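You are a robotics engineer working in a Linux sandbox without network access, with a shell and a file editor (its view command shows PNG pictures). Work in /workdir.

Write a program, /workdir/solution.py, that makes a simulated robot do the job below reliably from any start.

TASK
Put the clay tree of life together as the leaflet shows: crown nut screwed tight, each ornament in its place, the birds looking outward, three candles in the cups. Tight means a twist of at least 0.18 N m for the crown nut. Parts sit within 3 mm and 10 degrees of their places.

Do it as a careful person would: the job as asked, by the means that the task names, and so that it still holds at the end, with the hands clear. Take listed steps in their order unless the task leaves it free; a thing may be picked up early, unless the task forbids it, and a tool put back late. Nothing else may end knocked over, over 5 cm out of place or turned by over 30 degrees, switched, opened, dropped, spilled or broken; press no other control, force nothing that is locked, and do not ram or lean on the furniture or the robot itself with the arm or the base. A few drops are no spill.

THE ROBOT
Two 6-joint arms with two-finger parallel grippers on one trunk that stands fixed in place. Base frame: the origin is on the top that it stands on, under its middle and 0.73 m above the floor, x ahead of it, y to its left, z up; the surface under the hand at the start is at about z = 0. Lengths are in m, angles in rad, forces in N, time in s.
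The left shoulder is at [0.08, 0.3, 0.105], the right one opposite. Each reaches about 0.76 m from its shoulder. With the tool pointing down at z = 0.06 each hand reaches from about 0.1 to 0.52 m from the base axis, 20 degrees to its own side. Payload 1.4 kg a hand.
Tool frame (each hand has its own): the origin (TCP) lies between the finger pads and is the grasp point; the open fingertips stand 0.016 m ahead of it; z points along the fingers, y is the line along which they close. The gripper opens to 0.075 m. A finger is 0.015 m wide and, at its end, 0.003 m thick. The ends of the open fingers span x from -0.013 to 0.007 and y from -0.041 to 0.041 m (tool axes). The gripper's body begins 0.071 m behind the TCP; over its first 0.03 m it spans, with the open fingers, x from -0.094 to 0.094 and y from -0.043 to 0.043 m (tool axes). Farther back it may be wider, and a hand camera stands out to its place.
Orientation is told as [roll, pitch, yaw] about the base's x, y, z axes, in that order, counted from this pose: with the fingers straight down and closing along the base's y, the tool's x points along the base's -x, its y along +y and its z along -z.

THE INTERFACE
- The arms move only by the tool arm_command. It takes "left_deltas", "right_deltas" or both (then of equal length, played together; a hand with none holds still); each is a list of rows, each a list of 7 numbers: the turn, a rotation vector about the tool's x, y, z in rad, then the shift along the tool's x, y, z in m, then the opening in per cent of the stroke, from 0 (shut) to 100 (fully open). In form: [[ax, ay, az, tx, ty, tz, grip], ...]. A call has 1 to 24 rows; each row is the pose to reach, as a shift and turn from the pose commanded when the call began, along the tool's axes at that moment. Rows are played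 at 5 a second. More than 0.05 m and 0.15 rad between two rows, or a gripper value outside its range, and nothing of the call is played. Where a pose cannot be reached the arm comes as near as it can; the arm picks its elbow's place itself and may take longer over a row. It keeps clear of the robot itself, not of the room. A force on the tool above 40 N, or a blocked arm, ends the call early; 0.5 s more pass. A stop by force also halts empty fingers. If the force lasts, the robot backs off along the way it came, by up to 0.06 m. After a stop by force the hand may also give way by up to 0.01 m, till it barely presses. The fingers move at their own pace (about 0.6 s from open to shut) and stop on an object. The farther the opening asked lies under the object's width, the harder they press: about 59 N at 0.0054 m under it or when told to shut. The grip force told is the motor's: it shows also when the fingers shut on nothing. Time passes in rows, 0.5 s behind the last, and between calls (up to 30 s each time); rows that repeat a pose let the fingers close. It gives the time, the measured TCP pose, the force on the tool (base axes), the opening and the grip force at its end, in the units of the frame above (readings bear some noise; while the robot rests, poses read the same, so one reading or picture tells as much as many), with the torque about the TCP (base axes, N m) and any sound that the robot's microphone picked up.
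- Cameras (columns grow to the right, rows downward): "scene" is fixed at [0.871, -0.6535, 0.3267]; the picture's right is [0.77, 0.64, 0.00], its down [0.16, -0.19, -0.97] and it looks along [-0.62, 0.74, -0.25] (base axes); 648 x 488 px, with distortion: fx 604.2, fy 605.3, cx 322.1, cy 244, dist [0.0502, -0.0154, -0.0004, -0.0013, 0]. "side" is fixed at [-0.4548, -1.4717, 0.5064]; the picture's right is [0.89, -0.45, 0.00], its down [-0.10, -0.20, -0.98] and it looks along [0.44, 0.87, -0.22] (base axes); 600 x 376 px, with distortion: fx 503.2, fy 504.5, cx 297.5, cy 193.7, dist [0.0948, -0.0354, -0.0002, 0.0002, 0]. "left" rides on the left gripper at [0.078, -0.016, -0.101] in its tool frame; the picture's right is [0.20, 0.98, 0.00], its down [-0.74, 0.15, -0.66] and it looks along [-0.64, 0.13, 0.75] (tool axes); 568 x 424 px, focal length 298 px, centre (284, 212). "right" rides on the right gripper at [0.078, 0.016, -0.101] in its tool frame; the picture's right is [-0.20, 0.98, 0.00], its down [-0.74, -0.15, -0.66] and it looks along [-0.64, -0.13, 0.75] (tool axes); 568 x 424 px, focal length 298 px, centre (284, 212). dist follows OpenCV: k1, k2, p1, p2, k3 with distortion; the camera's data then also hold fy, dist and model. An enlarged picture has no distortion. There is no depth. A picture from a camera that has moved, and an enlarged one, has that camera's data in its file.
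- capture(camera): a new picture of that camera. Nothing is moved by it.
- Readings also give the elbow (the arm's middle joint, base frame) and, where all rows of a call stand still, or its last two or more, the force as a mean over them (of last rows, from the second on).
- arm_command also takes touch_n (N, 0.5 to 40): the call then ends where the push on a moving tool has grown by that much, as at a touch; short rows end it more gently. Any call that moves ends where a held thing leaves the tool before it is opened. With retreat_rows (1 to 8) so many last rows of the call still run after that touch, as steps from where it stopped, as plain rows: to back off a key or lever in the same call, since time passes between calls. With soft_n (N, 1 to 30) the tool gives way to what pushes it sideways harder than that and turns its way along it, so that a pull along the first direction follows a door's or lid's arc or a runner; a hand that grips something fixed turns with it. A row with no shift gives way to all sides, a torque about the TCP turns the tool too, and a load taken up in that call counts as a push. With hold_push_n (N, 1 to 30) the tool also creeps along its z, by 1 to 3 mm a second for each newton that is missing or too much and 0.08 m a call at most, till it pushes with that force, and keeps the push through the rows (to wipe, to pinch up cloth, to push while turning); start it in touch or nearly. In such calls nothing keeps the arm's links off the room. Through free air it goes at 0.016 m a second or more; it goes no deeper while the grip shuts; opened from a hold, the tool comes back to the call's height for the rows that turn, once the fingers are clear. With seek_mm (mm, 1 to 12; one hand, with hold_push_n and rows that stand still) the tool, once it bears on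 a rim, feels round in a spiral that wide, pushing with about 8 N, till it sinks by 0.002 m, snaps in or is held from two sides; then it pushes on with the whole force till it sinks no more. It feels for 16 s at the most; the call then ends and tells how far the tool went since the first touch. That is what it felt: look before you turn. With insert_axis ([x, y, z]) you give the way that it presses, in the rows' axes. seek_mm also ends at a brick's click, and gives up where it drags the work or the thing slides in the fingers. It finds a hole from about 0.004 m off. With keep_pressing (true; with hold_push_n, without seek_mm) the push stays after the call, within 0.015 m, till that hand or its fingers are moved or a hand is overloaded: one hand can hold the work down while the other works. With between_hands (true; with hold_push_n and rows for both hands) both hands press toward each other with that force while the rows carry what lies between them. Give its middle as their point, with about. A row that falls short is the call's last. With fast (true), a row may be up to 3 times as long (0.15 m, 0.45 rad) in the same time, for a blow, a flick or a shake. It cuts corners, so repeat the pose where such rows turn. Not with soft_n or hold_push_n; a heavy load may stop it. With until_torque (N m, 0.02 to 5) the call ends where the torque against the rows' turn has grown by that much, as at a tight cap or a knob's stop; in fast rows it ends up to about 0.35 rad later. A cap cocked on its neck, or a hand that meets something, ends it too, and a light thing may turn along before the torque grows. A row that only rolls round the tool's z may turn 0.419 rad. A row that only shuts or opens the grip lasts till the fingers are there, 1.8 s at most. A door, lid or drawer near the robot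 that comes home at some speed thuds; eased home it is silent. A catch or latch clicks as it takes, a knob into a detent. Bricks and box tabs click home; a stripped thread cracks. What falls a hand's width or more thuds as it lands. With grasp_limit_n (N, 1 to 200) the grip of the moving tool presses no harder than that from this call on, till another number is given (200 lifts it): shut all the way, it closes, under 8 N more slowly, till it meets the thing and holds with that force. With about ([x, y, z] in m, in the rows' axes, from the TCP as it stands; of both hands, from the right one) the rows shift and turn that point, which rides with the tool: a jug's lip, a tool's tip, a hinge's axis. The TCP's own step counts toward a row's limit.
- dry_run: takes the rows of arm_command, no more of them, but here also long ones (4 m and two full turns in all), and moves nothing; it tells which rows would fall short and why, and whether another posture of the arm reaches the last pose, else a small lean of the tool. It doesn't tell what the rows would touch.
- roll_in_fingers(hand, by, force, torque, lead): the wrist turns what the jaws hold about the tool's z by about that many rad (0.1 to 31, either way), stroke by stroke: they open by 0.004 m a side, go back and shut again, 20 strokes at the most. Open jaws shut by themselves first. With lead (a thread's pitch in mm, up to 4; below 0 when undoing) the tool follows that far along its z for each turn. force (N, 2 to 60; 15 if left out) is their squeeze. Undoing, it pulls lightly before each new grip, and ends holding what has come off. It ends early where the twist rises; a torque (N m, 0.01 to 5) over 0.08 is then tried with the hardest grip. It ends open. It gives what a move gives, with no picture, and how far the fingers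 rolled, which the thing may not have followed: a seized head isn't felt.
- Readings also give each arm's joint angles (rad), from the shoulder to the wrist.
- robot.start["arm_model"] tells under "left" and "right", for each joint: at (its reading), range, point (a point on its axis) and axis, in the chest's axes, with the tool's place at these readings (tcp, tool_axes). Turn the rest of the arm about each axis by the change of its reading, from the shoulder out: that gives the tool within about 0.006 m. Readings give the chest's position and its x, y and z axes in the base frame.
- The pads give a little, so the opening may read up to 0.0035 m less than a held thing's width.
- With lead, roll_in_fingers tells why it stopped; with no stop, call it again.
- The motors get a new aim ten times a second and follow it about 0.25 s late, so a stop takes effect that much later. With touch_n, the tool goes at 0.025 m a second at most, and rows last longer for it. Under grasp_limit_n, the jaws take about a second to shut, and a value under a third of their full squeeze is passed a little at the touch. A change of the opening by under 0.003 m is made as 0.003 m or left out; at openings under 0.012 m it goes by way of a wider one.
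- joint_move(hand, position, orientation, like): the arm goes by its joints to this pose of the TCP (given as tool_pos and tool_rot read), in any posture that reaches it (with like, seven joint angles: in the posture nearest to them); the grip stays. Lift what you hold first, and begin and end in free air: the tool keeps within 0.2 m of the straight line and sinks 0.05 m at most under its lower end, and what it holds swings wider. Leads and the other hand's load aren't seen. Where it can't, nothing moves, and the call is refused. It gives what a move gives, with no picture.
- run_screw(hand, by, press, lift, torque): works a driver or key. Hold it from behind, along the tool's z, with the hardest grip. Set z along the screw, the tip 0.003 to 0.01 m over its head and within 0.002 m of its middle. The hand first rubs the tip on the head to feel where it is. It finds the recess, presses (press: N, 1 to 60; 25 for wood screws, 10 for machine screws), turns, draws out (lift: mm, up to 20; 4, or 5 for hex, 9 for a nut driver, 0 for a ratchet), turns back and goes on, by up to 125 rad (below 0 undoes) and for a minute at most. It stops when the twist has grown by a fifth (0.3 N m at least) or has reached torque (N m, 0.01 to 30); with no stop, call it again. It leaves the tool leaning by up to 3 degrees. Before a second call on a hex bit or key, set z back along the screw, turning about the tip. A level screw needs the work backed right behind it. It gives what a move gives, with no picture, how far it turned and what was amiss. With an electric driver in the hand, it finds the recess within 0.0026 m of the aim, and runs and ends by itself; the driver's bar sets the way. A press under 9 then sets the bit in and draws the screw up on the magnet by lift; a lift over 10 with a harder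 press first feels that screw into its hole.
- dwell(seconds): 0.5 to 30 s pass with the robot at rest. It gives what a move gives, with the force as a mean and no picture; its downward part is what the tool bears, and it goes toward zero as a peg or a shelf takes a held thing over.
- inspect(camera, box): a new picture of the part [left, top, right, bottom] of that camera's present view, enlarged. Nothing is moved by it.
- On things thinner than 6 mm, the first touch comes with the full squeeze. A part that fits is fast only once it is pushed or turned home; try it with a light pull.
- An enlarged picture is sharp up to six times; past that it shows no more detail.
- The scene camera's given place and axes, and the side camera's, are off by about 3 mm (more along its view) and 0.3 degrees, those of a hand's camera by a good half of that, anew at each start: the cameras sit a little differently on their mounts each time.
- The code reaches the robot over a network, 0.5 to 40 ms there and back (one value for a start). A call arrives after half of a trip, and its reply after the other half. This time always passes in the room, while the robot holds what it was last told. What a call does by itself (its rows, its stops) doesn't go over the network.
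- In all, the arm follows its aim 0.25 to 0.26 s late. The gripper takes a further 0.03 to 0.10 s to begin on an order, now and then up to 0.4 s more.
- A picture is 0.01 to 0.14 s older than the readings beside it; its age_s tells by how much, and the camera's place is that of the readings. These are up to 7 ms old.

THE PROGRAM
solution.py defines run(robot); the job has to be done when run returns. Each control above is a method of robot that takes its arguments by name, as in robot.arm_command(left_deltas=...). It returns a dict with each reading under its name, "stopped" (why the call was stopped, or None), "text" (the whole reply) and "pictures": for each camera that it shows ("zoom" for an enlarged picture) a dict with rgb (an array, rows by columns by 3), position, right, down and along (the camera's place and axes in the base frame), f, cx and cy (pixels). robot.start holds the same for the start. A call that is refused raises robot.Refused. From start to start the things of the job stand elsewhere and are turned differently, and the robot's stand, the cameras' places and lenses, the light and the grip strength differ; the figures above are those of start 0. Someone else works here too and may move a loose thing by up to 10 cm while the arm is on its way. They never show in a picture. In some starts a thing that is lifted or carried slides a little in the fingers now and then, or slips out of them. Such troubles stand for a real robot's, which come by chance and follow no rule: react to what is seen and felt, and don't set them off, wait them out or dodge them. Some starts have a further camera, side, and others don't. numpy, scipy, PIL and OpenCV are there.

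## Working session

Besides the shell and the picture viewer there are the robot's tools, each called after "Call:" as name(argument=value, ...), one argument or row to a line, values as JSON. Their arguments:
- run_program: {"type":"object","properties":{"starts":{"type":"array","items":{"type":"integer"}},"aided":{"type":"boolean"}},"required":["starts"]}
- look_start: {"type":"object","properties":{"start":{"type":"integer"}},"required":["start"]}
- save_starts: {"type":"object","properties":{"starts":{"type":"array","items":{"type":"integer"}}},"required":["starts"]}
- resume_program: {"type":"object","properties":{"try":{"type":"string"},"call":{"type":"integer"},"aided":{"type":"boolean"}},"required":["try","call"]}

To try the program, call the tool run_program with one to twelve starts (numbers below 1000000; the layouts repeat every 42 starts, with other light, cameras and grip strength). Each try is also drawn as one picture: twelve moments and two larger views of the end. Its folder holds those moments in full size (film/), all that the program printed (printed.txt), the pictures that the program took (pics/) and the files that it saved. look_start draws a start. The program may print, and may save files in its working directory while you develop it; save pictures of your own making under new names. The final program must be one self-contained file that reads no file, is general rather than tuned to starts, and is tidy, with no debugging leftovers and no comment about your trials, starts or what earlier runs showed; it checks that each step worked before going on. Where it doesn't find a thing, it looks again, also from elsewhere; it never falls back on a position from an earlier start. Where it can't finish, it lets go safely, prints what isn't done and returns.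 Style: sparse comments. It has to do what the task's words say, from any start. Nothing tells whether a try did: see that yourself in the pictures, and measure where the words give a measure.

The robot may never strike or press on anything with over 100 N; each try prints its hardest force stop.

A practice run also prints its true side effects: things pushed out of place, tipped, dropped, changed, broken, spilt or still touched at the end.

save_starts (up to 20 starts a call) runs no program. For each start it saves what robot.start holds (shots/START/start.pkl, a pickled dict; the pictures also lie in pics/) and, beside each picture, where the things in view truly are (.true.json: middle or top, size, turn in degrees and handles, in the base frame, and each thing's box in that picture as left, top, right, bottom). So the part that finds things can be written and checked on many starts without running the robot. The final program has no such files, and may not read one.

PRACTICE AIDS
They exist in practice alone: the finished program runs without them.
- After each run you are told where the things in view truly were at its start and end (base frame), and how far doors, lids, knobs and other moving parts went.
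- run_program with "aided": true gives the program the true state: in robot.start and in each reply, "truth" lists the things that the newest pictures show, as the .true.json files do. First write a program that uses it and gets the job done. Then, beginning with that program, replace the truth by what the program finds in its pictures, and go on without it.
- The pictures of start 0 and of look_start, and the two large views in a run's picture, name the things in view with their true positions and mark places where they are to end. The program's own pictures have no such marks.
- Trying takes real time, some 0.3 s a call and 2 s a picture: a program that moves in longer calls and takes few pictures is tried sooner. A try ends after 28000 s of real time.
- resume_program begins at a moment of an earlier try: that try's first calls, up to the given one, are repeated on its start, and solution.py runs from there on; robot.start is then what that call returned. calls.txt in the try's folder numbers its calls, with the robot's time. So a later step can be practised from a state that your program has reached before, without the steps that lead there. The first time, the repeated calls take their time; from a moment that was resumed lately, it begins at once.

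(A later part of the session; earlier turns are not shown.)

```bash
cd /workdir && cat src/h_hands.py
```

```text
# ---------------------------------------------------------------- taking, placing and turning

PITCH = 0.001
STEP = 5 * DEG


class Place:
    """Where a part is to sit, on the table or in its host's frame, and how deep it goes in or on.
    Above is the place on the trunk that comes next."""

    def __init__(self, name, kind, seat, on=None, depth=0.0):
        self.name, self.kind, self.seat, self.on, self.depth = name, kind, seat, on, depth
        self.rise = max(depth + 0.012, 0.025)
        self.part, self.above = None, None

    @property
    def pose(self):
        return self.seat if self.on is None else (self.on.part or self.on).pose @ self.seat

    @property
    def askew(self):
        return 0.0 if self.kind.round else wrap(heading(self.part.pose) - heading(self.pose))

    def ways(self):
        """The poses in which the part may be brought, and what each costs. A bird can be turned once it sits."""
        if self.on is None or len(self.kind.copies) > 1:
            return self.pose @ self.kind.copies, 0.0
        yaws = np.radians(np.arange(-180, 180, 15))
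        return self.pose @ pose(spin(2, yaws)), 0.6 * (yaws != 0) + 0.1 * np.abs(yaws)


class Hands(Table):
    """The single acts of the job. Each checks its outcome and raises Trouble if that is amiss."""
    failures = 0

    def costs(self, arm, kind, poses, rise, things, **choice):
        return stations(arm, kind, poses, rise, things + self.neighbour(arm, [self.other(arm).home]), **choice)

    def rise_for(self, thing):
        """How far a thing has to be lifted to come free."""
        rises = np.array([0.025, 0.04, 0.06, 0.085, 0.115])
        return rises[np.argmax(distances(self.standing(thing), thing.balls + rises[:, None, None] * EZ, 0.0) > 0.006)]

    def bear(self, arm, goal, height, pace=0.3, tolerance=None, **options):
        """Moves the load straight to this height over a pose; returns by how much it stays above that."""
        T = shifted(arm.load.kind.like(goal, arm.load.pose), height * EZ) @ inv(arm.held)
        self.follow_up(arm, arm.line(T, pace, arm.held[:3, 3], **options))
        if tolerance:
            self.follow_up(arm, arm.settle(T, tolerance, arm.held[:3, 3]))
        return arm.load.pose[2, 3] - goal[2, 3] - height

    def locate(self, views, thing, reaches):
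        """Corrects the pose of a thing that is at rest; returns how far it was off."""
        fit, before = self.fit(views, thing, information([0.03, 0.03, 0.1], [0.008, 0.008, 0.0025]), reaches), thing.centre
        if fit.score < 0.4:
            if thing.host is None:
                self.forget(thing)
            raise Trouble(f"the {thing.kind.name} is not where it was")
        self.move(thing, fit.pose)
        return norm(thing.centre - before)

    def let_go(self, arm, opening):
        arm.load = None
        arm.jaws(opening)
        arm.line(arm.tool @ pose(None, -BACK * EZ))

    @contextmanager
    def hand_at(self, arm, thing, grasp, width):
        """Brings the open fingers round a thing and yields the tool's pose; unless they take it, they then back off."""
        planned, back = thing.pose, pose(None, -BACK * EZ)

        def goal():
            return thing.kind.like(thing.pose, planned) @ grasp

        if not self.visit(arm, arm.solve(goal() @ back)[0], width + SLACK):
            raise NoWay(f"no free way to the {thing.kind.name}")
        first = self.look(arm, thing.points, 0.015)
        if self.locate([first], thing, WIDE) > 0.012:
            raise Trouble(f"the {thing.kind.name} has moved")
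        self.follow_up(arm, arm.settle(goal() @ back, 0.003))
        try:
            self.follow_up(arm, arm.line(goal()))
            first.slack = 0.0005
            self.locate([first, self.look(arm, thing.points, 0.008)], thing, NARROW)
            self.follow_up(arm, arm.settle(goal(), 0.0015))
            yield goal()
        finally:
            if not arm.load:
                self.let_go(arm, width + SLACK)

    @staticmethod
    def pinch(arm, width, squeeze):
        arm.jaws(0, squeeze)
        if not max(width - 0.006, 0.001) < arm.opening < width + 0.006:
            raise Trouble("the fingers did not close as they should")

    def take(self, arm, thing, grasp, width):
        rise = self.rise_for(thing)
        with self.hand_at(arm, thing, grasp, width) as goal:
            self.pinch(arm, width, thing.kind.squeeze)
            arm.load, arm.held = thing, inv(goal) @ thing.pose
            arm.held[[0, 2], 3] = (inv(arm.tool) @ thing.pose)[[0, 2], 3]
        self.follow_up(arm, True)
        self.bear(arm, thing.pose, rise, 0.5)
        self.look_at_load(arm)

    def fit_load(self, arm, views, reaches):
        """Finds how the load sits in the fingers; returns how far its lower end was off."""
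        thing, tool = arm.load, arm.tool
        belief = information([0.05, 0.12, 0.05], [0.003, 0.002, 0.003], tool[:3, :3], thing.centre - tool[:3, 3])
        fit, before = self.fit(views, thing, belief, reaches), thing.pose[:3, 3]
        if fit.score < 0.35:
            raise Trouble(f"the {thing.kind.name} does not show in the fingers")
        self.move(thing, fit.pose)
        arm.held = inv(tool) @ thing.pose
        return norm(thing.pose[:3, 3] - before)

    def look_at_load(self, arm):
        self.fit_load(arm, [self.look(arm, arm.load.points, 0.01)], WIDE[1:])

    def holding_costs(self, arm, poses, rise):
        return self.costs(arm, arm.load.kind, poses, rise, self.obstacles(arm.load),
                          grasps=inv(arm.held)[None], widths=np.array([arm.opening]))[0]

    def bring(self, arm, place):
        """Carries the load to over a place; returns its pose there in the place's frame."""
        ways, extra = place.ways()
        cost = self.holding_costs(arm, ways, place.rise) + extra
        if np.isinf(cost.min()):
            raise NoWay(f"the {place.kind.name} is not held so that it can be put down there")
        way = ways[np.argmin(cost)]
        self.travel(arm, arm.solve(shifted(way, place.rise * EZ) @ inv(arm.held))[0])
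        return inv(place.pose) @ way

    def set_down(self, arm, place):
        thing = arm.load
        goal = place.pose @ self.bring(arm, place)
        with suppress(Trouble):
            self.look_at_load(arm)
        self.bear(arm, goal, 0.007, tolerance=0.002)
        self.bear(arm, goal, -0.003, 0.2, free=False, rest=2)
        self.move(thing, thing.kind.like(goal, thing.pose))
        self.let_go(arm, arm.opening + SLACK)
        self.locate([self.look(arm, thing.points, 0.02)], thing, WIDE)
        self.move(thing, thing.kind.settled(thing.pose))

    # ------------------------------------------------------------ on the tree

    def post(self, arm, point, postures, without):
        """Sends the other arm to where it sees a point from the side; returns the arms that watch."""
        eye, own = self.other(arm), point - (arm.forward(postures[0]) @ arm.lens)[:3, 3]
        for far, steep in ((0.45, (8, 40)), (0.65, (5, 70))):
            Q, rays = self.viewpoints(eye, point, 0.17, far, [without], steep, postures, 6000)
            if len(Q):
                across = np.abs(np.cross(unit(rays * [1, 1, 0]), unit(own * [1, 1, 0]))[:, 2])
                cost = 3 * np.linalg.norm((eye.forward(Q) @ eye.lens)[:, :3, 3] - point, axis=1) - 2 * rays[:, 2]
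                cost += 0.3 * np.linalg.norm((Q - eye.q) * JOINT_EFFORT, axis=1) - 4 * np.minimum(across, 0.9)
                if any(self.visit(eye, q, may_clear=False) for q in Q[np.argsort(cost)[:3]]):
                    return [arm, eye]
        self.park(eye)
        return [arm]

    def follow_host(self, views, host):
        """Takes note if the tree has shifted or the host has turned on the trunk."""
        fit = self.fit(views, host, information([0.002, 0.002, 0.06], [0.004, 0.004, 0.001]), WIDE)
        change = gap(host.pose, host.kind.like(fit.pose, host.pose))
        if fit.score > 0.4 and norm(change[3:5]) + host.kind.radius * abs(change[2]) > 0.0025:
            self.move(self.foot, shifted(self.foot.pose, change[3:] * [1, 1, 0]))
            self.move(host, swivelled(host.pose, change[2]))

    def anchored(self, views, host):
        """Those views that show the host, each with its camera shifted so that the host shows where it is known."""
        found = []
        for view in map(copy.copy, views):
            view.slack = 5e-5
            fit = self.fit([view], host, information([0.005, 0.005, 0.01], 0.002), NARROW)
            view.pose = host.pose @ inv(host.kind.like(fit.pose, host.pose)) @ view.pose
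            found += [view] * (fit.score > 0.3)
        return found

    def sight(self, arms, place, thing, whole):
        """Pictures of a part at its place: close up, or with all of its host, which is then followed."""
        host, mouth = place.on.part, apply(place.pose, place.depth * EZ)
        near = thing.points[np.linalg.norm((thing.points - mouth)[:, :2], axis=1) < 0.07]
        points = np.vstack([thing.points, host.points] if whole else [near, mouth + 0.02 * (CORNERS - EZ / 2)])
        views = [self.look(arm, points, 0.01) for arm in arms]
        if whole:
            for view in views:
                view.slack = 0.001
            self.follow_host(views, host)
        return views

    def watch(self, arms, place, whole=False):
        """Measures the first arm's load against its place's host; returns how far it was off."""
        views = self.anchored(self.sight(arms, place, arms[0].load, whole), place.on.part)
        if not views:
            raise Trouble(f"the {place.on.name} is not where it was")
        return self.fit_load(arms[0], views, WIDE[1:] if whole else NARROW)

    def insert(self, arm, place):
        """Sets the load in or on its place under the eyes of both hands."""
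        thing, way = arm.load, self.bring(arm, place)
        seated = arm.solve(place.pose @ way @ inv(arm.held))[0]
        arms = self.post(arm, apply(place.pose, (place.depth + 0.002) * EZ), [arm.q, (arm.q + seated) / 2, seated], thing)
        self.watch(arms, place, True)
        for attempt in range(4):
            aside = pose(None, np.r_[self.rng.normal(size=2), 0] * 0.0006 * (attempt > 1)) @ way
            for _ in range(4):
                self.bear(arm, place.pose @ aside, place.depth + 0.0035)
                if self.watch(arms, place) < 0.0015:
                    break
            self.bear(arm, place.pose @ aside, place.depth + 0.002, tolerance=0.0008)
            if self.descend(arms, place, aside):
                break
            self.bear(arm, thing.pose, place.pose[2, 3] + place.depth + 0.005 - thing.pose[2, 3])
        else:
            raise Trouble(f"the {place.name} does not go in")
        self.let_go(arm, arm.opening + SLACK)
        thing.host, place.part = place.on.part, thing
        self.move(thing, place.pose if len(thing.kind.copies) > 1 else place.pose @ way)
        self.verify(arms, place)

    def descend(self, arms, place, way):
        """Goes down by stages, so that a part that meets a rim presses but lightly; tells whether it got home."""
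        for sunk in (0.005, 0.017, 0.1):
            height = max(place.depth - sunk, -0.001)
            allowed = 0.003 if height >= 0 else 0.006
            short = self.bear(arms[0], place.pose @ way, height, 0.25 if sunk < 0.1 else 0.4, free=False)
            if sunk == 0.005 or short > allowed:
                self.watch(arms, place)
                if arms[0].load.pose[2, 3] - place.pose[2, 3] - height > allowed:
                    return False
            if height < 0:
                return True

    def sits(self, views, place):
        """Whether the pictures show the part on its seat; its turn is taken from them."""
        thing, kind = place.part, place.kind
        self.move(thing, pose(spin(2, heading(thing.pose)), place.pose[:3, 3]))
        views = self.anchored(views, place.on.part) or views
        fit = self.fit(views, thing, information([0.06, 0.06, 0.15], [0.0015, 0.0015, 0.004]), NARROW)
        good = fit.score > 0.4 and norm(apply(fit.pose, kind.centre) - thing.centre) < 0.003 and fit.pose[2, 2] > np.cos(8 * DEG)
        if good:
            self.move(thing, pose(spin(2, heading(fit.pose)), place.pose[:3, 3]))
        return good, fit

    def verify(self, arms, place):
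        if not self.sits(self.sight(arms, place, place.part, True), place)[0]:
            raise Trouble(f"the {place.name} is not seen on its seat")

    def best_stroke(self, thing, starts, turns, sink=0.0):
        """The arm, grasp, width and turn by which a seated part can be turned farthest toward one of the turns.
        The hand may begin at any of the starts, which are counted in steps round the part."""
        kind, best = thing.kind, (-np.inf,)
        yaws, things = pose(spin(2, STEP * np.arange(72))), self.obstacles(thing) + [t for t in self.things if t.host is thing]
        for arm, wanted in itertools.product(self.arms, turns):
            cost = self.costs(arm, kind, shifted(thing.pose, -sink * EZ) @ yaws, sink, things) + self.whim(len(kind.grasps))[:, None]
            steps = int(np.sign(wanted)) * np.arange(min(np.ceil(abs(wanted) / STEP), 33) + 1, dtype=int)
            worst = np.maximum.accumulate(cost[:, (np.array(starts)[:, None] + steps) % 72], 2)
            done = np.minimum(np.abs(steps) * STEP, abs(wanted))
            merit = np.where(steps != 0, 2 * (done - abs(wanted)) + (done == abs(wanted)) - worst - kind.awkward[:, None, None], -np.inf)
            g, start, k = np.unravel_index(np.argmax(merit), merit.shape)
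            best = max(best, (merit.max(), arm, yaws[starts[start]] @ kind.grasps[g], kind.widths[g], np.sign(wanted) * done[k]),
                       key=lambda b: b[0])
        if len(best) == 1:
            raise NoWay(f"the {kind.name} cannot be turned")
        return best[1:]

    def whim(self, count):
        """Chance costs that lead to other choices after a failure."""
        return self.rng.uniform(0, 0.25 * min(self.failures, 6), count)

    def swivel(self, arm, start, axis, a, b, pace=1.0, **options):
        """Turns the hand from one angle off its start to another, about the upright axis through a point."""
        poses = np.array([swivelled(start, x, axis) for x in np.linspace(a, b, int(abs(b - a) / 0.05) + 2)])
        self.follow_up(arm, arm.follow(np.clip(arm.solve(poses)[0], JOINT_LOW, JOINT_HIGH), pace, **options))

    def face(self, place):
        """Turns a seated part about its axis toward the heading that it should have."""
        thing, wanted = place.part, -place.askew
        other_way = [wanted - 2 * np.pi * np.sign(wanted)] * bool(abs(wanted) > 1)
        arm, grasp, width, by = self.best_stroke(thing, [0], [wanted] + other_way)
        with self.hand_at(arm, thing, grasp, width) as start:
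            by -= wrap(wanted + place.askew)
            self.pinch(arm, width, 15)
            self.swivel(arm, start, thing.pose[:3, 3], 0, by, 0.7, free=False, rest=2)
            self.move(thing, swivelled(thing.pose, gap(start, arm.tool)[2]))
        self.verify([arm], place)

    def follow_crown(self, arms, place, under):
        """Pictures of the nut, anchored on the part under it. The tree creeps as the nut is turned, and is followed."""
        bough, views = under.part, self.sight(arms, under, place.part, False)
        for view in views[1:]:
            view.slack = 0.001
        fit = self.fit(views, bough, information([0.005, 0.005, 0.1], [0.003, 0.003, 0.001]), WIDE)
        if fit.score < 0.3:
            raise Trouble(f"the {under.name} is not where it was")
        change = gap(bough.pose, fit.pose)
        self.move(self.foot, shifted(swivelled(self.foot.pose, change[2]), change[3:] * [1, 1, 0]))
        return self.anchored(views, bough)

    def thread_left(self, arms, place, under):
        """Measures how far the nut stands above the part under it."""
        nut, home = place.part, under.pose[2, 3] + under.kind.shape[0].points[:, 2].max()
        fit = self.fit(self.follow_crown(arms, place, under), nut, information(0.03, [0.001, 0.001, 0.003]), NARROW)
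        if fit.score < 0.3:
            raise Trouble("the nut is not seen on its thread")
        left = np.clip(fit.pose[2, 3] - home, 0, 0.007)
        place.seat = shifted(place.seat, (home + left - place.pose[2, 3]) * EZ)
        self.move(nut, shifted(nut.pose, (home + left - nut.pose[2, 3]) * EZ))
        return left

    def nut_dots(self, arm, place, under):
        """The ten red dots round the nut as a wave in the frame of the part under it: its phase is ten times their turn."""
        for view in self.follow_crown([arm], place, under):
            frame = pose(under.part.pose[:3, :3], [*under.part.pose[:2, 3], place.pose[2, 3]])
            eye = apply(inv(frame), view.pose[:3, 3])
            a, z = np.meshgrid(np.arctan2(eye[1], eye[0]) + np.arange(-36, 36) * DEG, [0.025, 0.026, 0.027])
            rgb = view.sample(view.project(apply(frame, np.stack([0.015 * np.cos(a), 0.015 * np.sin(a), z], -1))))
            return np.mean((1 - rgb[..., 1] / (rgb[..., 0] + 1)) * np.exp(10j * a))
        return 0j

    def tighten(self, place, under):
        """Runs the nut down in long strokes with a light grip, and the last of the way in short steps."""
        nut, left = place.part, 0.007
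        arm, grasp, width, by = self.best_stroke(nut, range(72), [-33 * STEP], 0.008)
        with self.hand_at(arm, nut, grasp, width) as start:
            drop, axis = -by / (2 * np.pi) * PITCH, nut.pose[:3, 3]
            sweep = arm.solve(np.array([swivelled(start, a, axis) for a in np.linspace(0, by, 9)]))[0]
            arms = self.post(arm, nut.centre - 0.012 * EZ, sweep, nut)
            for count in range(int(9 * PITCH / drop)):
                seen = self.thread_left(arms, place, under)
                if count * drop > 2.5 * PITCH and seen > 5.3 * PITCH:
                    nut.host = place.part = None
                    break
                left = min(seen, left - drop / 2)
                start, axis = shifted(start, nut.pose[:3, 3] - axis), nut.pose[:3, 3]
                self.follow_up(arm, arm.settle(start, 0.0012, tries=1))
                if left > drop + 0.65 * PITCH:
                    self.pinch(arm, width, 8)
                    self.swivel(arm, shifted(start, -0.003 * EZ), axis, 0, by, free=False)
                elif self.firm_up(arm, place, under, start, width, by):
                    return
                arm.jaws(width + SLACK)
                self.swivel(arm, start, axis, by, 0)
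        raise Trouble("the nut does not get tight")

    def firm_up(self, arm, place, under, start, width, by):
        """One stroke in short steps with the hardest grip, bearing down so that the foot holds on the table.
        Tells whether the nut has come to a stand on its thread, so that the fingers slip or the tree turns along."""
        axis, angles = place.part.pose[:3, 3], np.linspace(0, by, int(-by / (12 * DEG)) + 2)
        self.pinch(arm, width, 200)
        dots, twist, stands = self.nut_dots(arm, place, under), 0.0, 0
        try:
            for a, b in zip(angles, angles[1:]):
                self.swivel(arm, shifted(start, -0.006 * EZ), axis, a, b, 0.6, free=False)
                torque = arm.reply[arm.hand + "_wrist_torque"][2]
                before, dots, twist = dots, self.nut_dots(arm, place, under), max(twist, torque)
                clear = min(abs(before), abs(dots)) > 0.03
                stands += abs(np.angle(dots / before)) / 10 < 0.4 * (a - b) if clear else torque > 0.3
                if stands >= (2 if twist > 0.28 else 4):
                    return True
            return False
        finally:
            arm.line(arm.tool, free=False)
```

```bash
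cd /workdir && cat src/i_job.py; cat tools/harness.py; cat tools/batch.sh
```

```text
# ---------------------------------------------------------------- the job

Leg = namedtuple("Leg", "cost arm thing grasp width end")


def leaflet_steps(kinds):
    """The leaflet's steps (mm). The foot's -y is its front and its -x the left."""
    def step(name, kind, host, at, depth, yaw=0.0):
        steps.append(Place(name, kinds[kind], pose(spin(2, yaw), np.array(at) * MM), host, depth * MM))
        return steps[-1]

    steps = []
    base = step("foot", "foot", None, (0, 0, 0), 0)
    sides = (("left", -1), ("right", 1))
    for kind, row, y in (("pomegranate", "front", -41), ("cactus", "back", 41)):
        for side, s in sides:
            step(f"{row} {side} {kind}", kind, base, (36 * s, y, 21.6), 15.3)
    long = step("long bough", "long bough", base, (0, 0, 50.5), 98.5)
    for kind, (side, s) in zip(("pink flower", "orange flower"), sides):
        step(kind, kind, long, (90 * s, 0, 18.5), 15.3)
    long.above = step("bead", "bead", base, (0, 0, 76.3), 72.7)
    short = step("short bough", "short bough", base, (0, 0, 112.2), 36.8)
    short.above = step("crown nut", "crown nut", base, (0, 0, 144), 5)
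    for kind, (side, s) in zip(("teal bird", "yellow bird"), sides):
        step(kind, kind, short, (52 * s, 0, 26.5), 15, np.pi * (s < 0))
    step("top candle", "candle", short.above, (0, 0, 18), 16)
    for side, s in sides:
        step(f"{side} candle", "candle", long, (135 * s, 0, 38), 16)
    return steps


class Job(Hands):
    """Chooses the acts, and takes stock after a trouble."""

    def __init__(self, robot):
        super().__init__(robot)
        self.steps = leaflet_steps(self.kinds)
        self.named = {place.name: place for place in self.steps}
        self.kit = [place.kind for place in self.steps]
        self.surveyed = self.stand_chosen = self.tight = self.reviewed = False
        self.turns = Counter()

    def loose(self):
        return [t for t in self.things if t.host is None and t is not self.foot]

    def ghosts(self, before=None):
        """The parts that are still to come, up to a place."""
        return [Thing(p.kind, p.pose) for p in itertools.takewhile(lambda p: p is not before, self.steps) if not p.part]

    def free_spots(self, thing, count):
        """Random poses on the table, away from everything and from the tree to come, and how unwelcome each is."""
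        kind, rng = thing.kind, self.rng
        rests = rng.choice(np.flatnonzero(np.isfinite(kind.laid)), 20 * count)
        at = rng.uniform([0.13, -0.5, 0], [0.48, 0.5, 0], (len(rests), 3))
        spots = pose(spin(2, rng.uniform(0, 2 * np.pi, len(rests))), at) @ np.array(kind.rests)[rests]
        ghosts = [g for g in self.ghosts() if thing is not self.foot]
        X = apply(spots, kind.balls[::3])
        free = (distances(self.standing(thing) + ghosts, X, 0.0) > 0.032) & (self.unseen.kind.beyond(X).max(1) < -0.02)
        return spots[free][:count], kind.laid[rests][free][:count]

    def route(self, thing, place, direct, batches):
        """The first leg of the cheapest way to a place: straight there, or to a spot from where it goes on better."""
        kind, things = thing.kind, self.obstacles(thing)
        ways, extra = place.ways()
        later = things + self.ghosts(place)
        taking = np.array([self.costs(arm, kind, thing.pose @ kind.copies, self.rise_for(thing), things) for arm in self.arms])
        take = taking.min(2) + kind.awkward + self.whim(taking.shape[:2])
        put = np.array([(self.costs(arm, kind, ways, place.rise, later) + extra).min(1) for arm in self.arms])
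        totals, ends = [take + put + (0 if direct else np.inf)], [place]
        for _ in range(batches * bool(np.isfinite(take.min()))):
            spots, laid = self.free_spots(thing, 40)
            poses = (spots[:, None] @ kind.copies).reshape(-1, 4, 4)
            there = np.array([self.costs(arm, kind, poses, 0.025, later, wanted=np.isfinite(np.minimum(a, b)))
                              for arm, a, b in zip(self.arms, take, put)]).reshape(*take.shape, len(spots), len(kind.copies)).min(3)
            onward = (there + (put + kind.awkward)[..., None]).min((0, 1))
            onward = np.minimum(onward, 9 + 2 * there.min(1).clip(0, 2).sum(0))
            totals += list(np.moveaxis(take[..., None] + there + onward + laid + 1.0, 2, 0))
            ends += [Place("free spot", kind, spot) for spot in spots]
            if np.min(totals) < 6.5:
                break
        k, a, g = np.unravel_index(np.argmin(totals), np.shape(totals))
        return Leg(totals[k][a, g], self.arms[a], thing, kind.copies[np.argmin(taking[a, g])] @ kind.grasps[g], kind.widths[g], ends[k])

    def carry(self, leg):
        self.take(leg.arm, leg.thing, leg.grasp, leg.width)
        if leg.end.on is None:
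            return self.set_down(leg.arm, leg.end)
        for tries_left in (2, 1, 0):
            try:
                return self.insert(leg.arm, leg.end)
            except Trouble as trouble:
                if not (leg.arm.load and tries_left) or isinstance(trouble, NoWay):
                    raise
            self.withdraw(leg.arm)
            self.find_foot()
            self.look_at_load(leg.arm)

    def shut_in(self, thing, ghost):
        """Whether a part to come would touch a loose thing or keep the hands from it."""
        def access(things):
            return min(self.costs(arm, thing.kind, thing.pose @ thing.kind.copies, 0.025, things).min() for arm in self.arms)

        if norm(thing.centre - ghost.centre) > thing.kind.radius + ghost.kind.radius + 0.1:
            return False
        if distances([ghost], thing.balls[None], 0.0)[0] < 0.006 + 0.12 * ghost.kind.radius:
            return True
        rest = self.fixed() + [t for t in self.things if t.host or t is self.foot and t.kind is not ghost.kind]
        cost = access(rest + [ghost])
        return cost > 2.5 and cost > access(rest) + 1

    def move_aside(self, things):
        """Moves the first of the things that can be moved; tells whether there was one."""
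        for thing in things:
            leg = self.route(thing, next(p for p in self.steps[::-1] if p.kind is thing.kind), False, 3)
            if np.isfinite(leg.cost):
                self.carry(leg)
                return True
        return False

    def fill(self, place):
        """Makes one move toward filling a place."""
        if not any(t.kind is place.kind for t in self.things if t.host is None):
            self.seek(0.45)
        parts, ghost = [t for t in self.things if t.kind is place.kind and t.host is None], Thing(place.kind, place.pose)
        others = [t for t in self.loose() if t not in parts]
        if not parts:
            raise Trouble(f"no {place.kind.name} is to be found")
        if self.move_aside(t for t in others if self.shut_in(t, ghost)):
            return
        if any(distances([ghost], t.balls[None], 0.0)[0] < 0.002 for t in others):
            raise NoWay("a thing that cannot be moved is in the way")
        for batches, enough in ((0, 4.5), (4, np.inf)):
            leg = min((self.route(t, place, True, batches) for t in parts), key=lambda leg: leg.cost)
            if leg.cost < enough:
                return self.carry(leg)
        near = {t: min(distances([u], t.balls[None], 0.06)[0] for u in parts + [ghost]) for t in self.loose()}
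        if not self.move_aside(t for t in sorted(near, key=lambda t: near[t] + self.whim(1)[0] / 20) if near[t] < 0.04 and t in others):
            raise NoWay(f"the {place.kind.name} cannot be reached")

    def choose_stand(self):
        """Where the foot is to stand: facing the robot, handy for both arms, with little to be cleared away."""
        grid = np.mgrid[0.18:0.42:0.012, -0.18:0.181:0.012, -120:-59:15].reshape(3, -1).T
        facing = pose(spin(2, -np.pi / 2))
        stands = np.concatenate([[self.foot.kind.like(self.foot.pose, facing)], pose(spin(2, grid[:, 2] * DEG), grid * [1, 1, 0])])
        x, y, moved = stands[:, 0, 3], stands[:, 1, 3], np.arange(len(stands)) > 0
        cost = ((x - 0.29) / 0.11) ** 4 + (y / 0.13) ** 2 + ((heading(stands) + np.pi / 2) / 0.7) ** 2 + moved + self.whim(len(x))
        base, boughs = apply(stands, np.zeros((1, 3)) + 0.01 * EZ), apply(stands, np.outer(np.linspace(-0.14, 0.14, 9), EX) + 0.075 * EZ)
        rim = base + np.c_[disc(0, 0, 0.074, 24), np.zeros(24)]
        cost += 50 * moved * (distances(self.fixed(), rim, 0.0) < 0.012) + 50 * (distances(self.fixed(), boughs, 0.025) < 0.015)
        cost += 40 * (0.04 - distances([t for t in self.fixed() if "rack" not in t.kind.name], boughs, 0.11)).clip(0.0)
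        for thing in self.loose():
            upright = thing.kind.laid[0] > 0 and thing.pose[2, 2] > 0.9
            local = apply(inv(stands), thing.balls[::4])
            under = ((np.abs(local[..., 0]) < 0.18) & (np.abs(local[..., 1]) < 0.045)).any(1)
            late = self.kit.index(thing.kind) > self.steps.index(self.named["long bough"])
            cost += (0.8 + 1.2 * upright) * (moved & (np.linalg.norm(local[..., :2], axis=-1).min(1) < 0.095) | under & late)
        self.steps[0].seat, self.stand_chosen = stands[np.argmin(cost)], True

    def stand_foot(self, place):
        if not self.stand_chosen:
            self.choose_stand()
        off = gap(self.foot.kind.like(self.foot.pose, place.pose), place.pose)
        if norm(off[3:]) > 0.015 or abs(off[2]) > 0.15:
            return self.fill(place)
        self.move(self.foot, levelled(self.foot.kind.like(self.foot.pose, place.pose), self.foot.kind.centre / 4))
        if norm(self.foot.pose[:3, 3] - self.arms[0].sightings[-1][3][:3, 3]) > 0.04:
            self.learn_both(3)
        place.part = self.foot

    def screw(self, place):
        self.tighten(place, self.named["short bough"])
        self.tight = True

    def straighten(self, place):
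        self.turns[place] += 1
        self.face(place)

    def check(self, place):
        """Looks at a placed part from up to three sides. One that is not on its seat counts as loose or lost."""
        thing, tried = place.part, []
        for arm in sorted(self.arms * 2, key=lambda arm: self.rng.random())[:3]:
            self.park(self.other(arm))
            Q, rays = self.viewpoints(arm, thing.centre, 0.18, 0.45, [thing], (10, 55))
            cost = 0.3 * np.linalg.norm((Q - arm.q) * JOINT_EFFORT, axis=1) + sum(3 * rays @ ray for ray, _ in tried)
            if len(Q) and self.visit(arm, Q[np.argmin(cost)]):
                good, fit = self.sits(self.sight([arm], place, thing, True), place)
                if good:
                    return
                tried.append((rays[np.argmin(cost)], fit))
        if tried:
            best = max((fit for _, fit in tried), key=lambda fit: fit.score)
            thing.host = None
            self.move(thing, best.pose)
            if best.score < 0.55:
                self.forget(thing)
            for p in self.steps:
                if p.part and p.part.carried_by(thing):
                    p.part = None

    def review(self, _):
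        """Looks the finished tree over with both hands, and more closely at what stays in doubt."""
        doubtful, middle = self.steps[1:], self.foot.centre + 0.03 * EZ
        for arm in self.arms:
            self.park(self.other(arm))
            Q, rays = self.viewpoints(arm, middle, 0.3, 0.45, self.things, (25, 55))
            cost = 0.3 * np.linalg.norm((Q - arm.q) * JOINT_EFFORT, axis=1) + 2 * np.abs(rays @ self.foot.pose[:3, 0])
            if len(Q) and self.visit(arm, Q[np.argmin(cost)]):
                view = self.look(arm, np.vstack([p.part.points for p in self.steps]), 0.01)
                doubtful = [p for p in doubtful if not self.sits([view], p)[0]]
        for place in doubtful:
            if place.part:
                self.check(place)
        self.reviewed = self.next_task()[0] == self.review

    # ------------------------------------------------------------ after a trouble

    def withdraw(self, arm):
        """Takes an arm home, with its load if it has one, and sets its command anew."""
        if arm.load and distances(self.standing(arm.load), arm.load.balls[None], 0.0)[0] < 0.004:
            self.bear(arm, arm.load.pose, self.rise_for(arm.load))
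        self.travel(arm, arm.home)
        arm.jump(arm.home)
        self.follow_up(arm, True)

    def lay_aside(self, arm):
        spots, laid = self.free_spots(arm.load, 300)
        poses = (spots[:, None] @ arm.load.kind.copies).reshape(-1, 4, 4)
        cost = self.holding_costs(arm, poses, 0.025).reshape(len(spots), -1).min(1) + laid
        self.set_down(arm, Place("free spot", arm.load.kind, spots[np.argmin(cost)]))

    def seek(self, spread):
        self.shades = self.ghosts() if self.steps[0].part else []
        try:
            with self.wary(0.085):
                self.search(self.lost_at, spread)
        finally:
            self.shades = []
        self.fence_in()

    def recover(self, place):
        """Frees the hands, then finds again the foot, the part last worked on and whatever is lost."""
        with self.wary(0.085):
            for arm in sorted(self.arms, key=lambda arm: arm.load is not None):
                self.withdraw(arm)
        self.find_foot()
        for arm in self.arms:
            if arm.load:
                self.lay_aside(arm)
        if place.on and place.part:
            self.check(place)
        if self.surveyed and self.missing():
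            self.seek(0.12)
        self.stand_chosen = False

    # ------------------------------------------------------------ the course of the work

    def begin(self, _):
        for arm in self.arms:
            arm.jump(arm.home)
        self.survey()
        self.surveyed = True

    def next_task(self):
        if not self.surveyed:
            return self.begin, self.steps[0]
        for place in self.steps:
            if not place.part:
                return (self.fill if place.on else self.stand_foot), place
            if place is self.named["crown nut"] and not self.tight:
                return self.screw, place
            free_to_turn = self.turns[place] < 8 if place.above is None else self.turns[place] < 2 and not place.above.part
            if place.on and free_to_turn and abs(place.askew) > 4.5 * DEG:
                return self.straighten, place
        return self.review, self.steps[0]

    def work(self):
        """Works through the steps, trying other ways after a trouble, till all is done or it has been tried enough."""
        acts, troubles, shaken = Counter(), Counter(), None
        while not self.reviewed and sum(troubles.values()) < 50:
            task, place = (self.recover, shaken) if shaken else self.next_task()
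            acts[place] += 1
            if acts[place] > 40 or troubles[place] > 12:
                break
            self.failures = troubles[place]
            try:
                task(place)
                shaken = None
            except (Trouble, self.robot.Refused) as trouble:
                print(f"{place.name}: {trouble}")
                troubles[place] += 1
                shaken = place

    def finish(self):
        """Lets go of what is still held, takes the hands away and tells what is not done."""
        for arm in self.arms:
            with suppress(Trouble, self.robot.Refused):
                if arm.load:
                    self.lay_aside(arm)
            with suppress(Trouble, self.robot.Refused):
                self.park(arm)
        left = [p.name for p in self.steps if not p.part or p.on and abs(p.askew) > 10 * DEG]
        left += ["tightening the crown nut"] * (not self.tight)
        print("Not done: " + ", ".join(left) if left else "The tree of life is put together.")


def run(robot):
    job = Job(robot)
    try:
        job.work()
    finally:
        job.finish()


# ---- development harness
import pickle, time, base64, zlib, os, sys, traceback
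np.set_printoptions(precision=1, suppress=True, linewidth=190)
SHOTS = []; T00 = time.time(); JOB = None; DRAW = True
LOG = open('log.txt', 'w')
def log(*a): print(*a, file=LOG, flush=True)
def draw(view, items, name):
    SHOTS.append(name)
    if not DRAW: return
    im = view.rgb[:, :, ::-1].astype(np.uint8).copy()
    for k, (s, T) in enumerate(items):
        h = view.hands + [o for j, (s2, P) in enumerate(list(items)) if j != k for o in outlines(view, s2, P)]
        X, n, a, b = contour(view, s, T, h, 5)
        for p in view.pixels(X): cv2.circle(im, (int(p[0] * 16 - 8), int(p[1] * 16 - 8)), 14, (255, 255, 255), -1, cv2.LINE_AA, 4)
    cv2.imwrite(f"d{len(SHOTS):04d}_{name.replace(' ', '_')}.jpg", im, [cv2.IMWRITE_JPEG_QUALITY, 80])
class Counted:
    def __init__(s, robot): s._r = robot; s.n = 0; s.t = 0; s.pics = 0
    def __getattr__(s, k):
        f = getattr(s._r, k)
        if k in ('start', 'Refused'): return f
        def g(**kw):
            r = f(**kw); s.n += 1; s.t = r.get('time_s', s.t); s.last = r; s.pics += k in ('capture', 'inspect')
            if r.get('stopped'): log('   !! STOP', s.n, r['stopped'])
            for l in r.get('text', '').split('\n'):
                if 'sound' in l or 'heard' in l: log('   !! SOUND', s.n, l)
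            return r
        return g
def save_state(job, name):
    ix = lambda t: job.things.index(t) if t in job.things else None
    st = dict(things=[(t.kind.name, t.pose, ix(t.host)) for t in job.things], fixtures=[(t.kind.name, t.pose) for t in job.fixtures], fence=job.unseen.kind.fence,
              parts=[(ix(p.part), p.seat) for p in job.steps], flags={k: getattr(job, k) for k in ('surveyed', 'stand_chosen', 'tight', 'lost_at')},
              arms=[{k: v for k, v in a.__dict__.items() if k in ('flaws', 'aim', 'bias', 'sense', 'grip', 'told_lens', 'sightings', 'held', 'screen', 'window')} for a in job.arms],
              loads=[ix(a.load) for a in job.arms], call=job.robot.n, rng=job.rng.bit_generator.state)
    pickle.dump(st, open(f'state_{job.robot.n:04d}_{name.replace(" ", "_")}.pkl', 'wb'))
def load_state(job, st):
    job.things = [Thing(job.kinds[n], T) for n, T, h in st['things']]; job.fixtures = [Thing(job.kinds[n], T) for n, T in st['fixtures']]
    job.unseen.kind.fence = st['fence']; at = lambda k: None if k is None else job.things[k]
    for t, s in zip(job.things, st['things']): t.host = at(s[2])
    for p, (k, seat) in zip(job.steps, st['parts']):
        p.part = at(k)
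        if p.name in ('foot', 'crown nut'): p.seat = seat
    job.foot = job.things[0]; job.__dict__.update(st['flags']); job.rng.bit_generator.state = st['rng']
    for a, d, k in zip(job.arms, st['arms'], st['loads']): a.__dict__.update(d); a.assume(a.flaws); a.load = at(k)
    job.robot.n = st['call'] + 2
_recognise = recognise
def recognise(patches, kinds, others):
    r = _recognise(patches, kinds, others); score, kind, T = r
    name = f"rec{len(patches)} {kind.name if kind else None} {score:.2f}"
    if kind:
        draw(patches[-1].view, [(kind.shape, T)], name)
        log('     ', len(SHOTS), name, apply(T, kind.centre) * 1e3, 'tilt', round(angle(T[:3, 2], EZ) / DEG), 'low', round(apply(T, kind.points)[:, 2].min() * 1e3, 1))
    return r
_find_board = find_board
def find_board(views, masks, corners, places):
    score, T = _find_board(views, masks, corners, places); log('   board', corners[2] * 1e3, round(score, 2), T[:3, 3] * 1e3, round(heading(T) / DEG, 1))
    return score, T
_find_disc = find_disc
def find_disc(view):
    r = _find_disc(view); log('      disc', round(r[0], 2), r[1] * 1e3); return r
_calibrate = calibrate
def calibrate(arm, foot, movable):
    r = _calibrate(arm, foot, movable); log('      calib', arm.hand, len(arm.sightings), 'worst', round(r[1], 1), r[0][:3, 3] * 1e3); return r
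_fit = Table.fit
def fit(self, views, thing, belief, reaches):
    f = _fit(self, views, thing, belief, reaches); who = sys._getframe(1).f_code.co_name; c = thing.kind.centre
    if who != 'spot_foot' or f.score > 0.5:
        n0 = len(SHOTS) + 1
        if who != 'anchored' or f.score < 0.4:
            for v in (views[-1:] if who == 'locate' else views if who != 'follow_host' or f.score < 0.4 else []): draw(v, [(thing.kind.shape, f.pose)], f'{who} {thing.kind.name} {f.score:.2f}')
        P = thing.kind.like(f.pose, thing.pose)
        log('      ', who, thing.kind.name, len(views), round(f.score, 2), 'deg', gap(thing.pose, P)[:3] / DEG, 'mm', (apply(P, c) - thing.centre) * 1e3, f'd{n0}' if len(SHOTS) >= n0 else '', f'c{self.robot.n}')
    return f
Table.fit = fit
def traced(cls, name, before=None, after=None):
    f = getattr(cls, name)
    def g(*a, **k):
        if before: before(*a, **k)
        r = f(*a, **k)
        if after: after(r, *a, **k)
        return r
    setattr(cls, name, g)
def stamp(job): return f'[call {job.robot.n} t {job.robot.t:.0f} real {time.time() - T00:.0f}]'
def tiltof(G): return round(angle(G[:3, 2], -EZ) / DEG)
for _n in ('begin', 'fill', 'stand_foot', 'screw', 'straighten', 'review', 'recover'):
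    traced(Job, _n, lambda job, place, _n=_n: (log(_n.upper(), place.name, stamp(job)), save_state(job, _n + '_' + place.name)))
traced(Job, 'carry', lambda job, leg: log('  carry', leg.thing.kind.name, leg.thing.centre * 1e3, 'tilt', round(angle(leg.thing.pose[:3, 2], EZ) / DEG), leg.arm.hand, 'cost', round(leg.cost, 2), 'w', leg.width * 1e3, 'in part', tiltof(leg.grasp), 'on table', tiltof(leg.thing.pose @ leg.grasp), '->', leg.end.name, leg.end.pose[:3, 3] * 1e3, stamp(job)))
traced(Job, 'choose_stand', None, lambda r, job: log('  stand', job.foot.pose[:3, 3] * 1e3, round(heading(job.foot.pose) / DEG), '->', job.steps[0].seat[:3, 3] * 1e3, round(heading(job.steps[0].seat) / DEG)))
traced(Job, 'bear', None, lambda r, job, arm, goal, h, *a, **k: log('    bear', round(h * 1e3, 1), 'off', (arm.load.pose[:3, 3] - goal[:3, 3] - h * EZ) * 1e3, 'tilt', round(angle(arm.load.pose[:3, 2], goal[:3, 2]) / DEG, 1), 'F', arm.reply[arm.hand + '_ft_force'], 'w', round(arm.opening * 1e3, 1)))
traced(Job, 'post', None, lambda r, job, arm, point, *a: log('    post', len(r), ((r[-1].tool @ r[-1].lens)[:3, 3] - point) * 1e3, 'own', ((arm.tool @ arm.lens)[:3, 3] - point) * 1e3, stamp(job)))
traced(Job, 'best_stroke', None, lambda r, job, thing, *a: log('    stroke', r[0].hand, 'w', r[2] * 1e3, 'tilt', tiltof(r[1]), 'by', round(r[3] / DEG)))
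traced(Job, 'swivel', None, lambda r, job, arm, start, axis, a0, a, *_, **k: log('    swivel', round(a / DEG), 'off', gap(swivelled(start, a, axis), arm.tool)[3:] * 1e3, 'F', arm.reply[arm.hand + '_ft_force'], 'T', arm.reply[arm.hand + '_wrist_torque'], 'z', round(arm.tool[2, 3] * 1e3, 1)) if a else None)
traced(Job, 'nut_dots', None, lambda r, job, *a: log('    dots', round(abs(r), 3), round(np.angle(r) / DEG / 10, 1), 'tree', round(heading(job.foot.pose) / DEG, 1), job.foot.pose[:2, 3] * 1e3))
traced(Job, 'thread_left', None, lambda r, job, *a: log('    thread left', round(r * 1e3, 2), stamp(job)))
for _n in ('search', 'find_foot', 'learn_both', 'lay_aside', 'check', 'set_down', 'insert', 'descend'): traced(Job, _n, lambda job, *a, _n=_n: log('   ', _n, stamp(job)))
traced(Job, 'search', None, lambda r, job, *a: log('   searched: missing', [k.name for k in job.missing()], 'unsure', [t.kind.name for t in job.things if t.glimpse], stamp(job)))
_pinch = Hands.pinch
def pinch(arm, width, squeeze):
    try: _pinch(arm, width, squeeze)
    finally: log('    pinch', round(width * 1e3, 1), '->', round(arm.opening * 1e3, 1), arm.reply[arm.hand + '_gripper_force'])
Hands.pinch = staticmethod(pinch)
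TROUBLES = []; MAXT = 8
def _tinit(self, *a):
    TROUBLES.append(type(self))
    if TROUBLES.count(Trouble) > MAXT: log('ABORT', *a); JOB.reviewed = True
    Exception.__init__(self, *a); log('  !! TROUBLE', type(self).__name__, *a, [f.name for f in traceback.extract_stack()[-7:-1] if f.name != 'g'], stamp(JOB))
Trouble.__init__ = _tinit
def setup(robot):
    global JOB
    JOB = job = Job(Counted(robot))
    if STATE: load_state(job, pickle.loads(zlib.decompress(base64.b64decode(STATE))))
    return job
def run(robot):
    job = setup(robot)
    try: job.work()
    finally:
        job.finish(); save_state(job, 'end'); print(stamp(job), 'pics', job.robot.pics)
#!/bin/bash
# batch.sh tag "starts" [seed slip shove]
cd /workdir; tag=$1; cp solution.py tmp/sol_$tag.py; sed -i 's/DRAW = True/DRAW = False/' tmp/sol_$tag.py; mkdir -p tmp/b_$tag
for s in $2; do SRC=/workdir/tmp/sol_$tag.py timeout 900 nice python tools/offline.py $s $3 $4 $5 > tmp/b_$tag/$s.txt 2>&1; cp tmp/off$s/log.txt tmp/b_$tag/$s.log; done
touch tmp/b_$tag/done
```

```bash
cd /workdir && cat tools/offline.py; ls tools runs tmp/b_a | head -150
```

```text
"""offline.py start [seed slip shove]: runs solution.py on the stand-in"""
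import sys,os,time,shutil
os.environ['OMP_NUM_THREADS']=os.environ['OPENBLAS_NUM_THREADS']='1'
SRC=os.environ.get('SRC','/workdir/solution.py'); s=int(sys.argv[1]); d=f'/workdir/tmp/off{s}'; shutil.rmtree(d,ignore_errors=True); os.makedirs(d); os.chdir(d)
exec(compile(open(SRC).read(),SRC,'exec')); exec(compile(open('/workdir/tools/fake.py').read(),'/workdir/tools/fake.py','exec'))
_a=[float(v) for v in sys.argv[2:]]+[0,0,0]
FAKE=Fake(s,make_kinds(),int(_a[0]),slip=_a[1],shove=_a[2]); _t=time.time()
run(FAKE)
print('EVENTS',FAKE.events); print('HITS',len(FAKE.hits),FAKE.hits[:8]); print('start',s,'sim',round(FAKE.t),'calls',FAKE.calls,'pics',FAKE.pics,'real',round(time.time()-_t))

_F=[t for t in FAKE.things if t.kind.name=='foot'][0]; _P=_F.kind.like(_F.pose,pose(spin(2,-np.pi/2)))
_st=leaflet_steps(FAKE.K); _st[0].seat=_P; _bad=[]
for p in _st[1:]:
    if p.name=='crown nut': p.seat[2,3]=.1382
    c=[t for t in FAKE.things if t.kind is p.kind and t.host and norm(t.pose[:3,3]-p.pose[:3,3])<0.003 and t.kind.apart(t.pose,p.pose)<10*DEG]
    if c: p.part=Thing(p.kind,p.kind.like(c[0].pose,p.pose))
    else: _bad.append(p.name)
print('RESULT',s,'OK' if not _bad and FAKE.tight else 'FAIL',_bad,FAKE.tight)
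runs:
004_start1
005_start10
005_start14
005_start18
005_start24
005_start26
005_start31
005_start33
005_start37
005_start38
005_start4
005_start7
005_start9
006_start0
007_start0
008_start12
008_start8
009_start12
010_start12
011_start8
012_start35
013_start35
014_start35
015_start35
016_start35
017_start35
018_start35
019_start35
020_start35
021_start35
022_start24
022_start38
022_start9
023_start21
023_start24
023_start33
024_start35
025_start35
026_start35

tmp/b_a:
0.log
0.txt
1.log
1.txt
10.log
10.txt
11.log
11.txt
12.log
12.txt
13.log
13.txt
14.log
14.txt
15.log
15.txt
16.log
16.txt
17.log
17.txt
18.log
18.txt
19.log
19.txt
2.log
2.txt
20.log
20.txt
21.log
21.txt
22.log
22.txt
23.log
23.txt
24.log
24.txt
25.log
25.txt
26.log
26.txt
27.log
27.txt
28.log
28.txt
29.log
29.txt
3.log
3.txt
30.log
30.txt
31.log
31.txt
32.log
32.txt
33.log
33.txt
34.log
34.txt
35.log
35.txt
36.log
36.txt
37.log
37.txt
38.log
38.txt
39.log
39.txt
4.log
4.txt
40.log
40.txt
41.log
41.txt
5.log
5.txt
6.log
6.txt
7.log
7.txt
8.log
8.txt
9.log
9.txt
done

tools:
batch.sh
build.py
dev.py
ed.py
fake.py
grid.py
harness.py
kin.py
lay.py
mont.py
offline.py
pics.py
quiet.txt
runs.py
show.py
world.py
```

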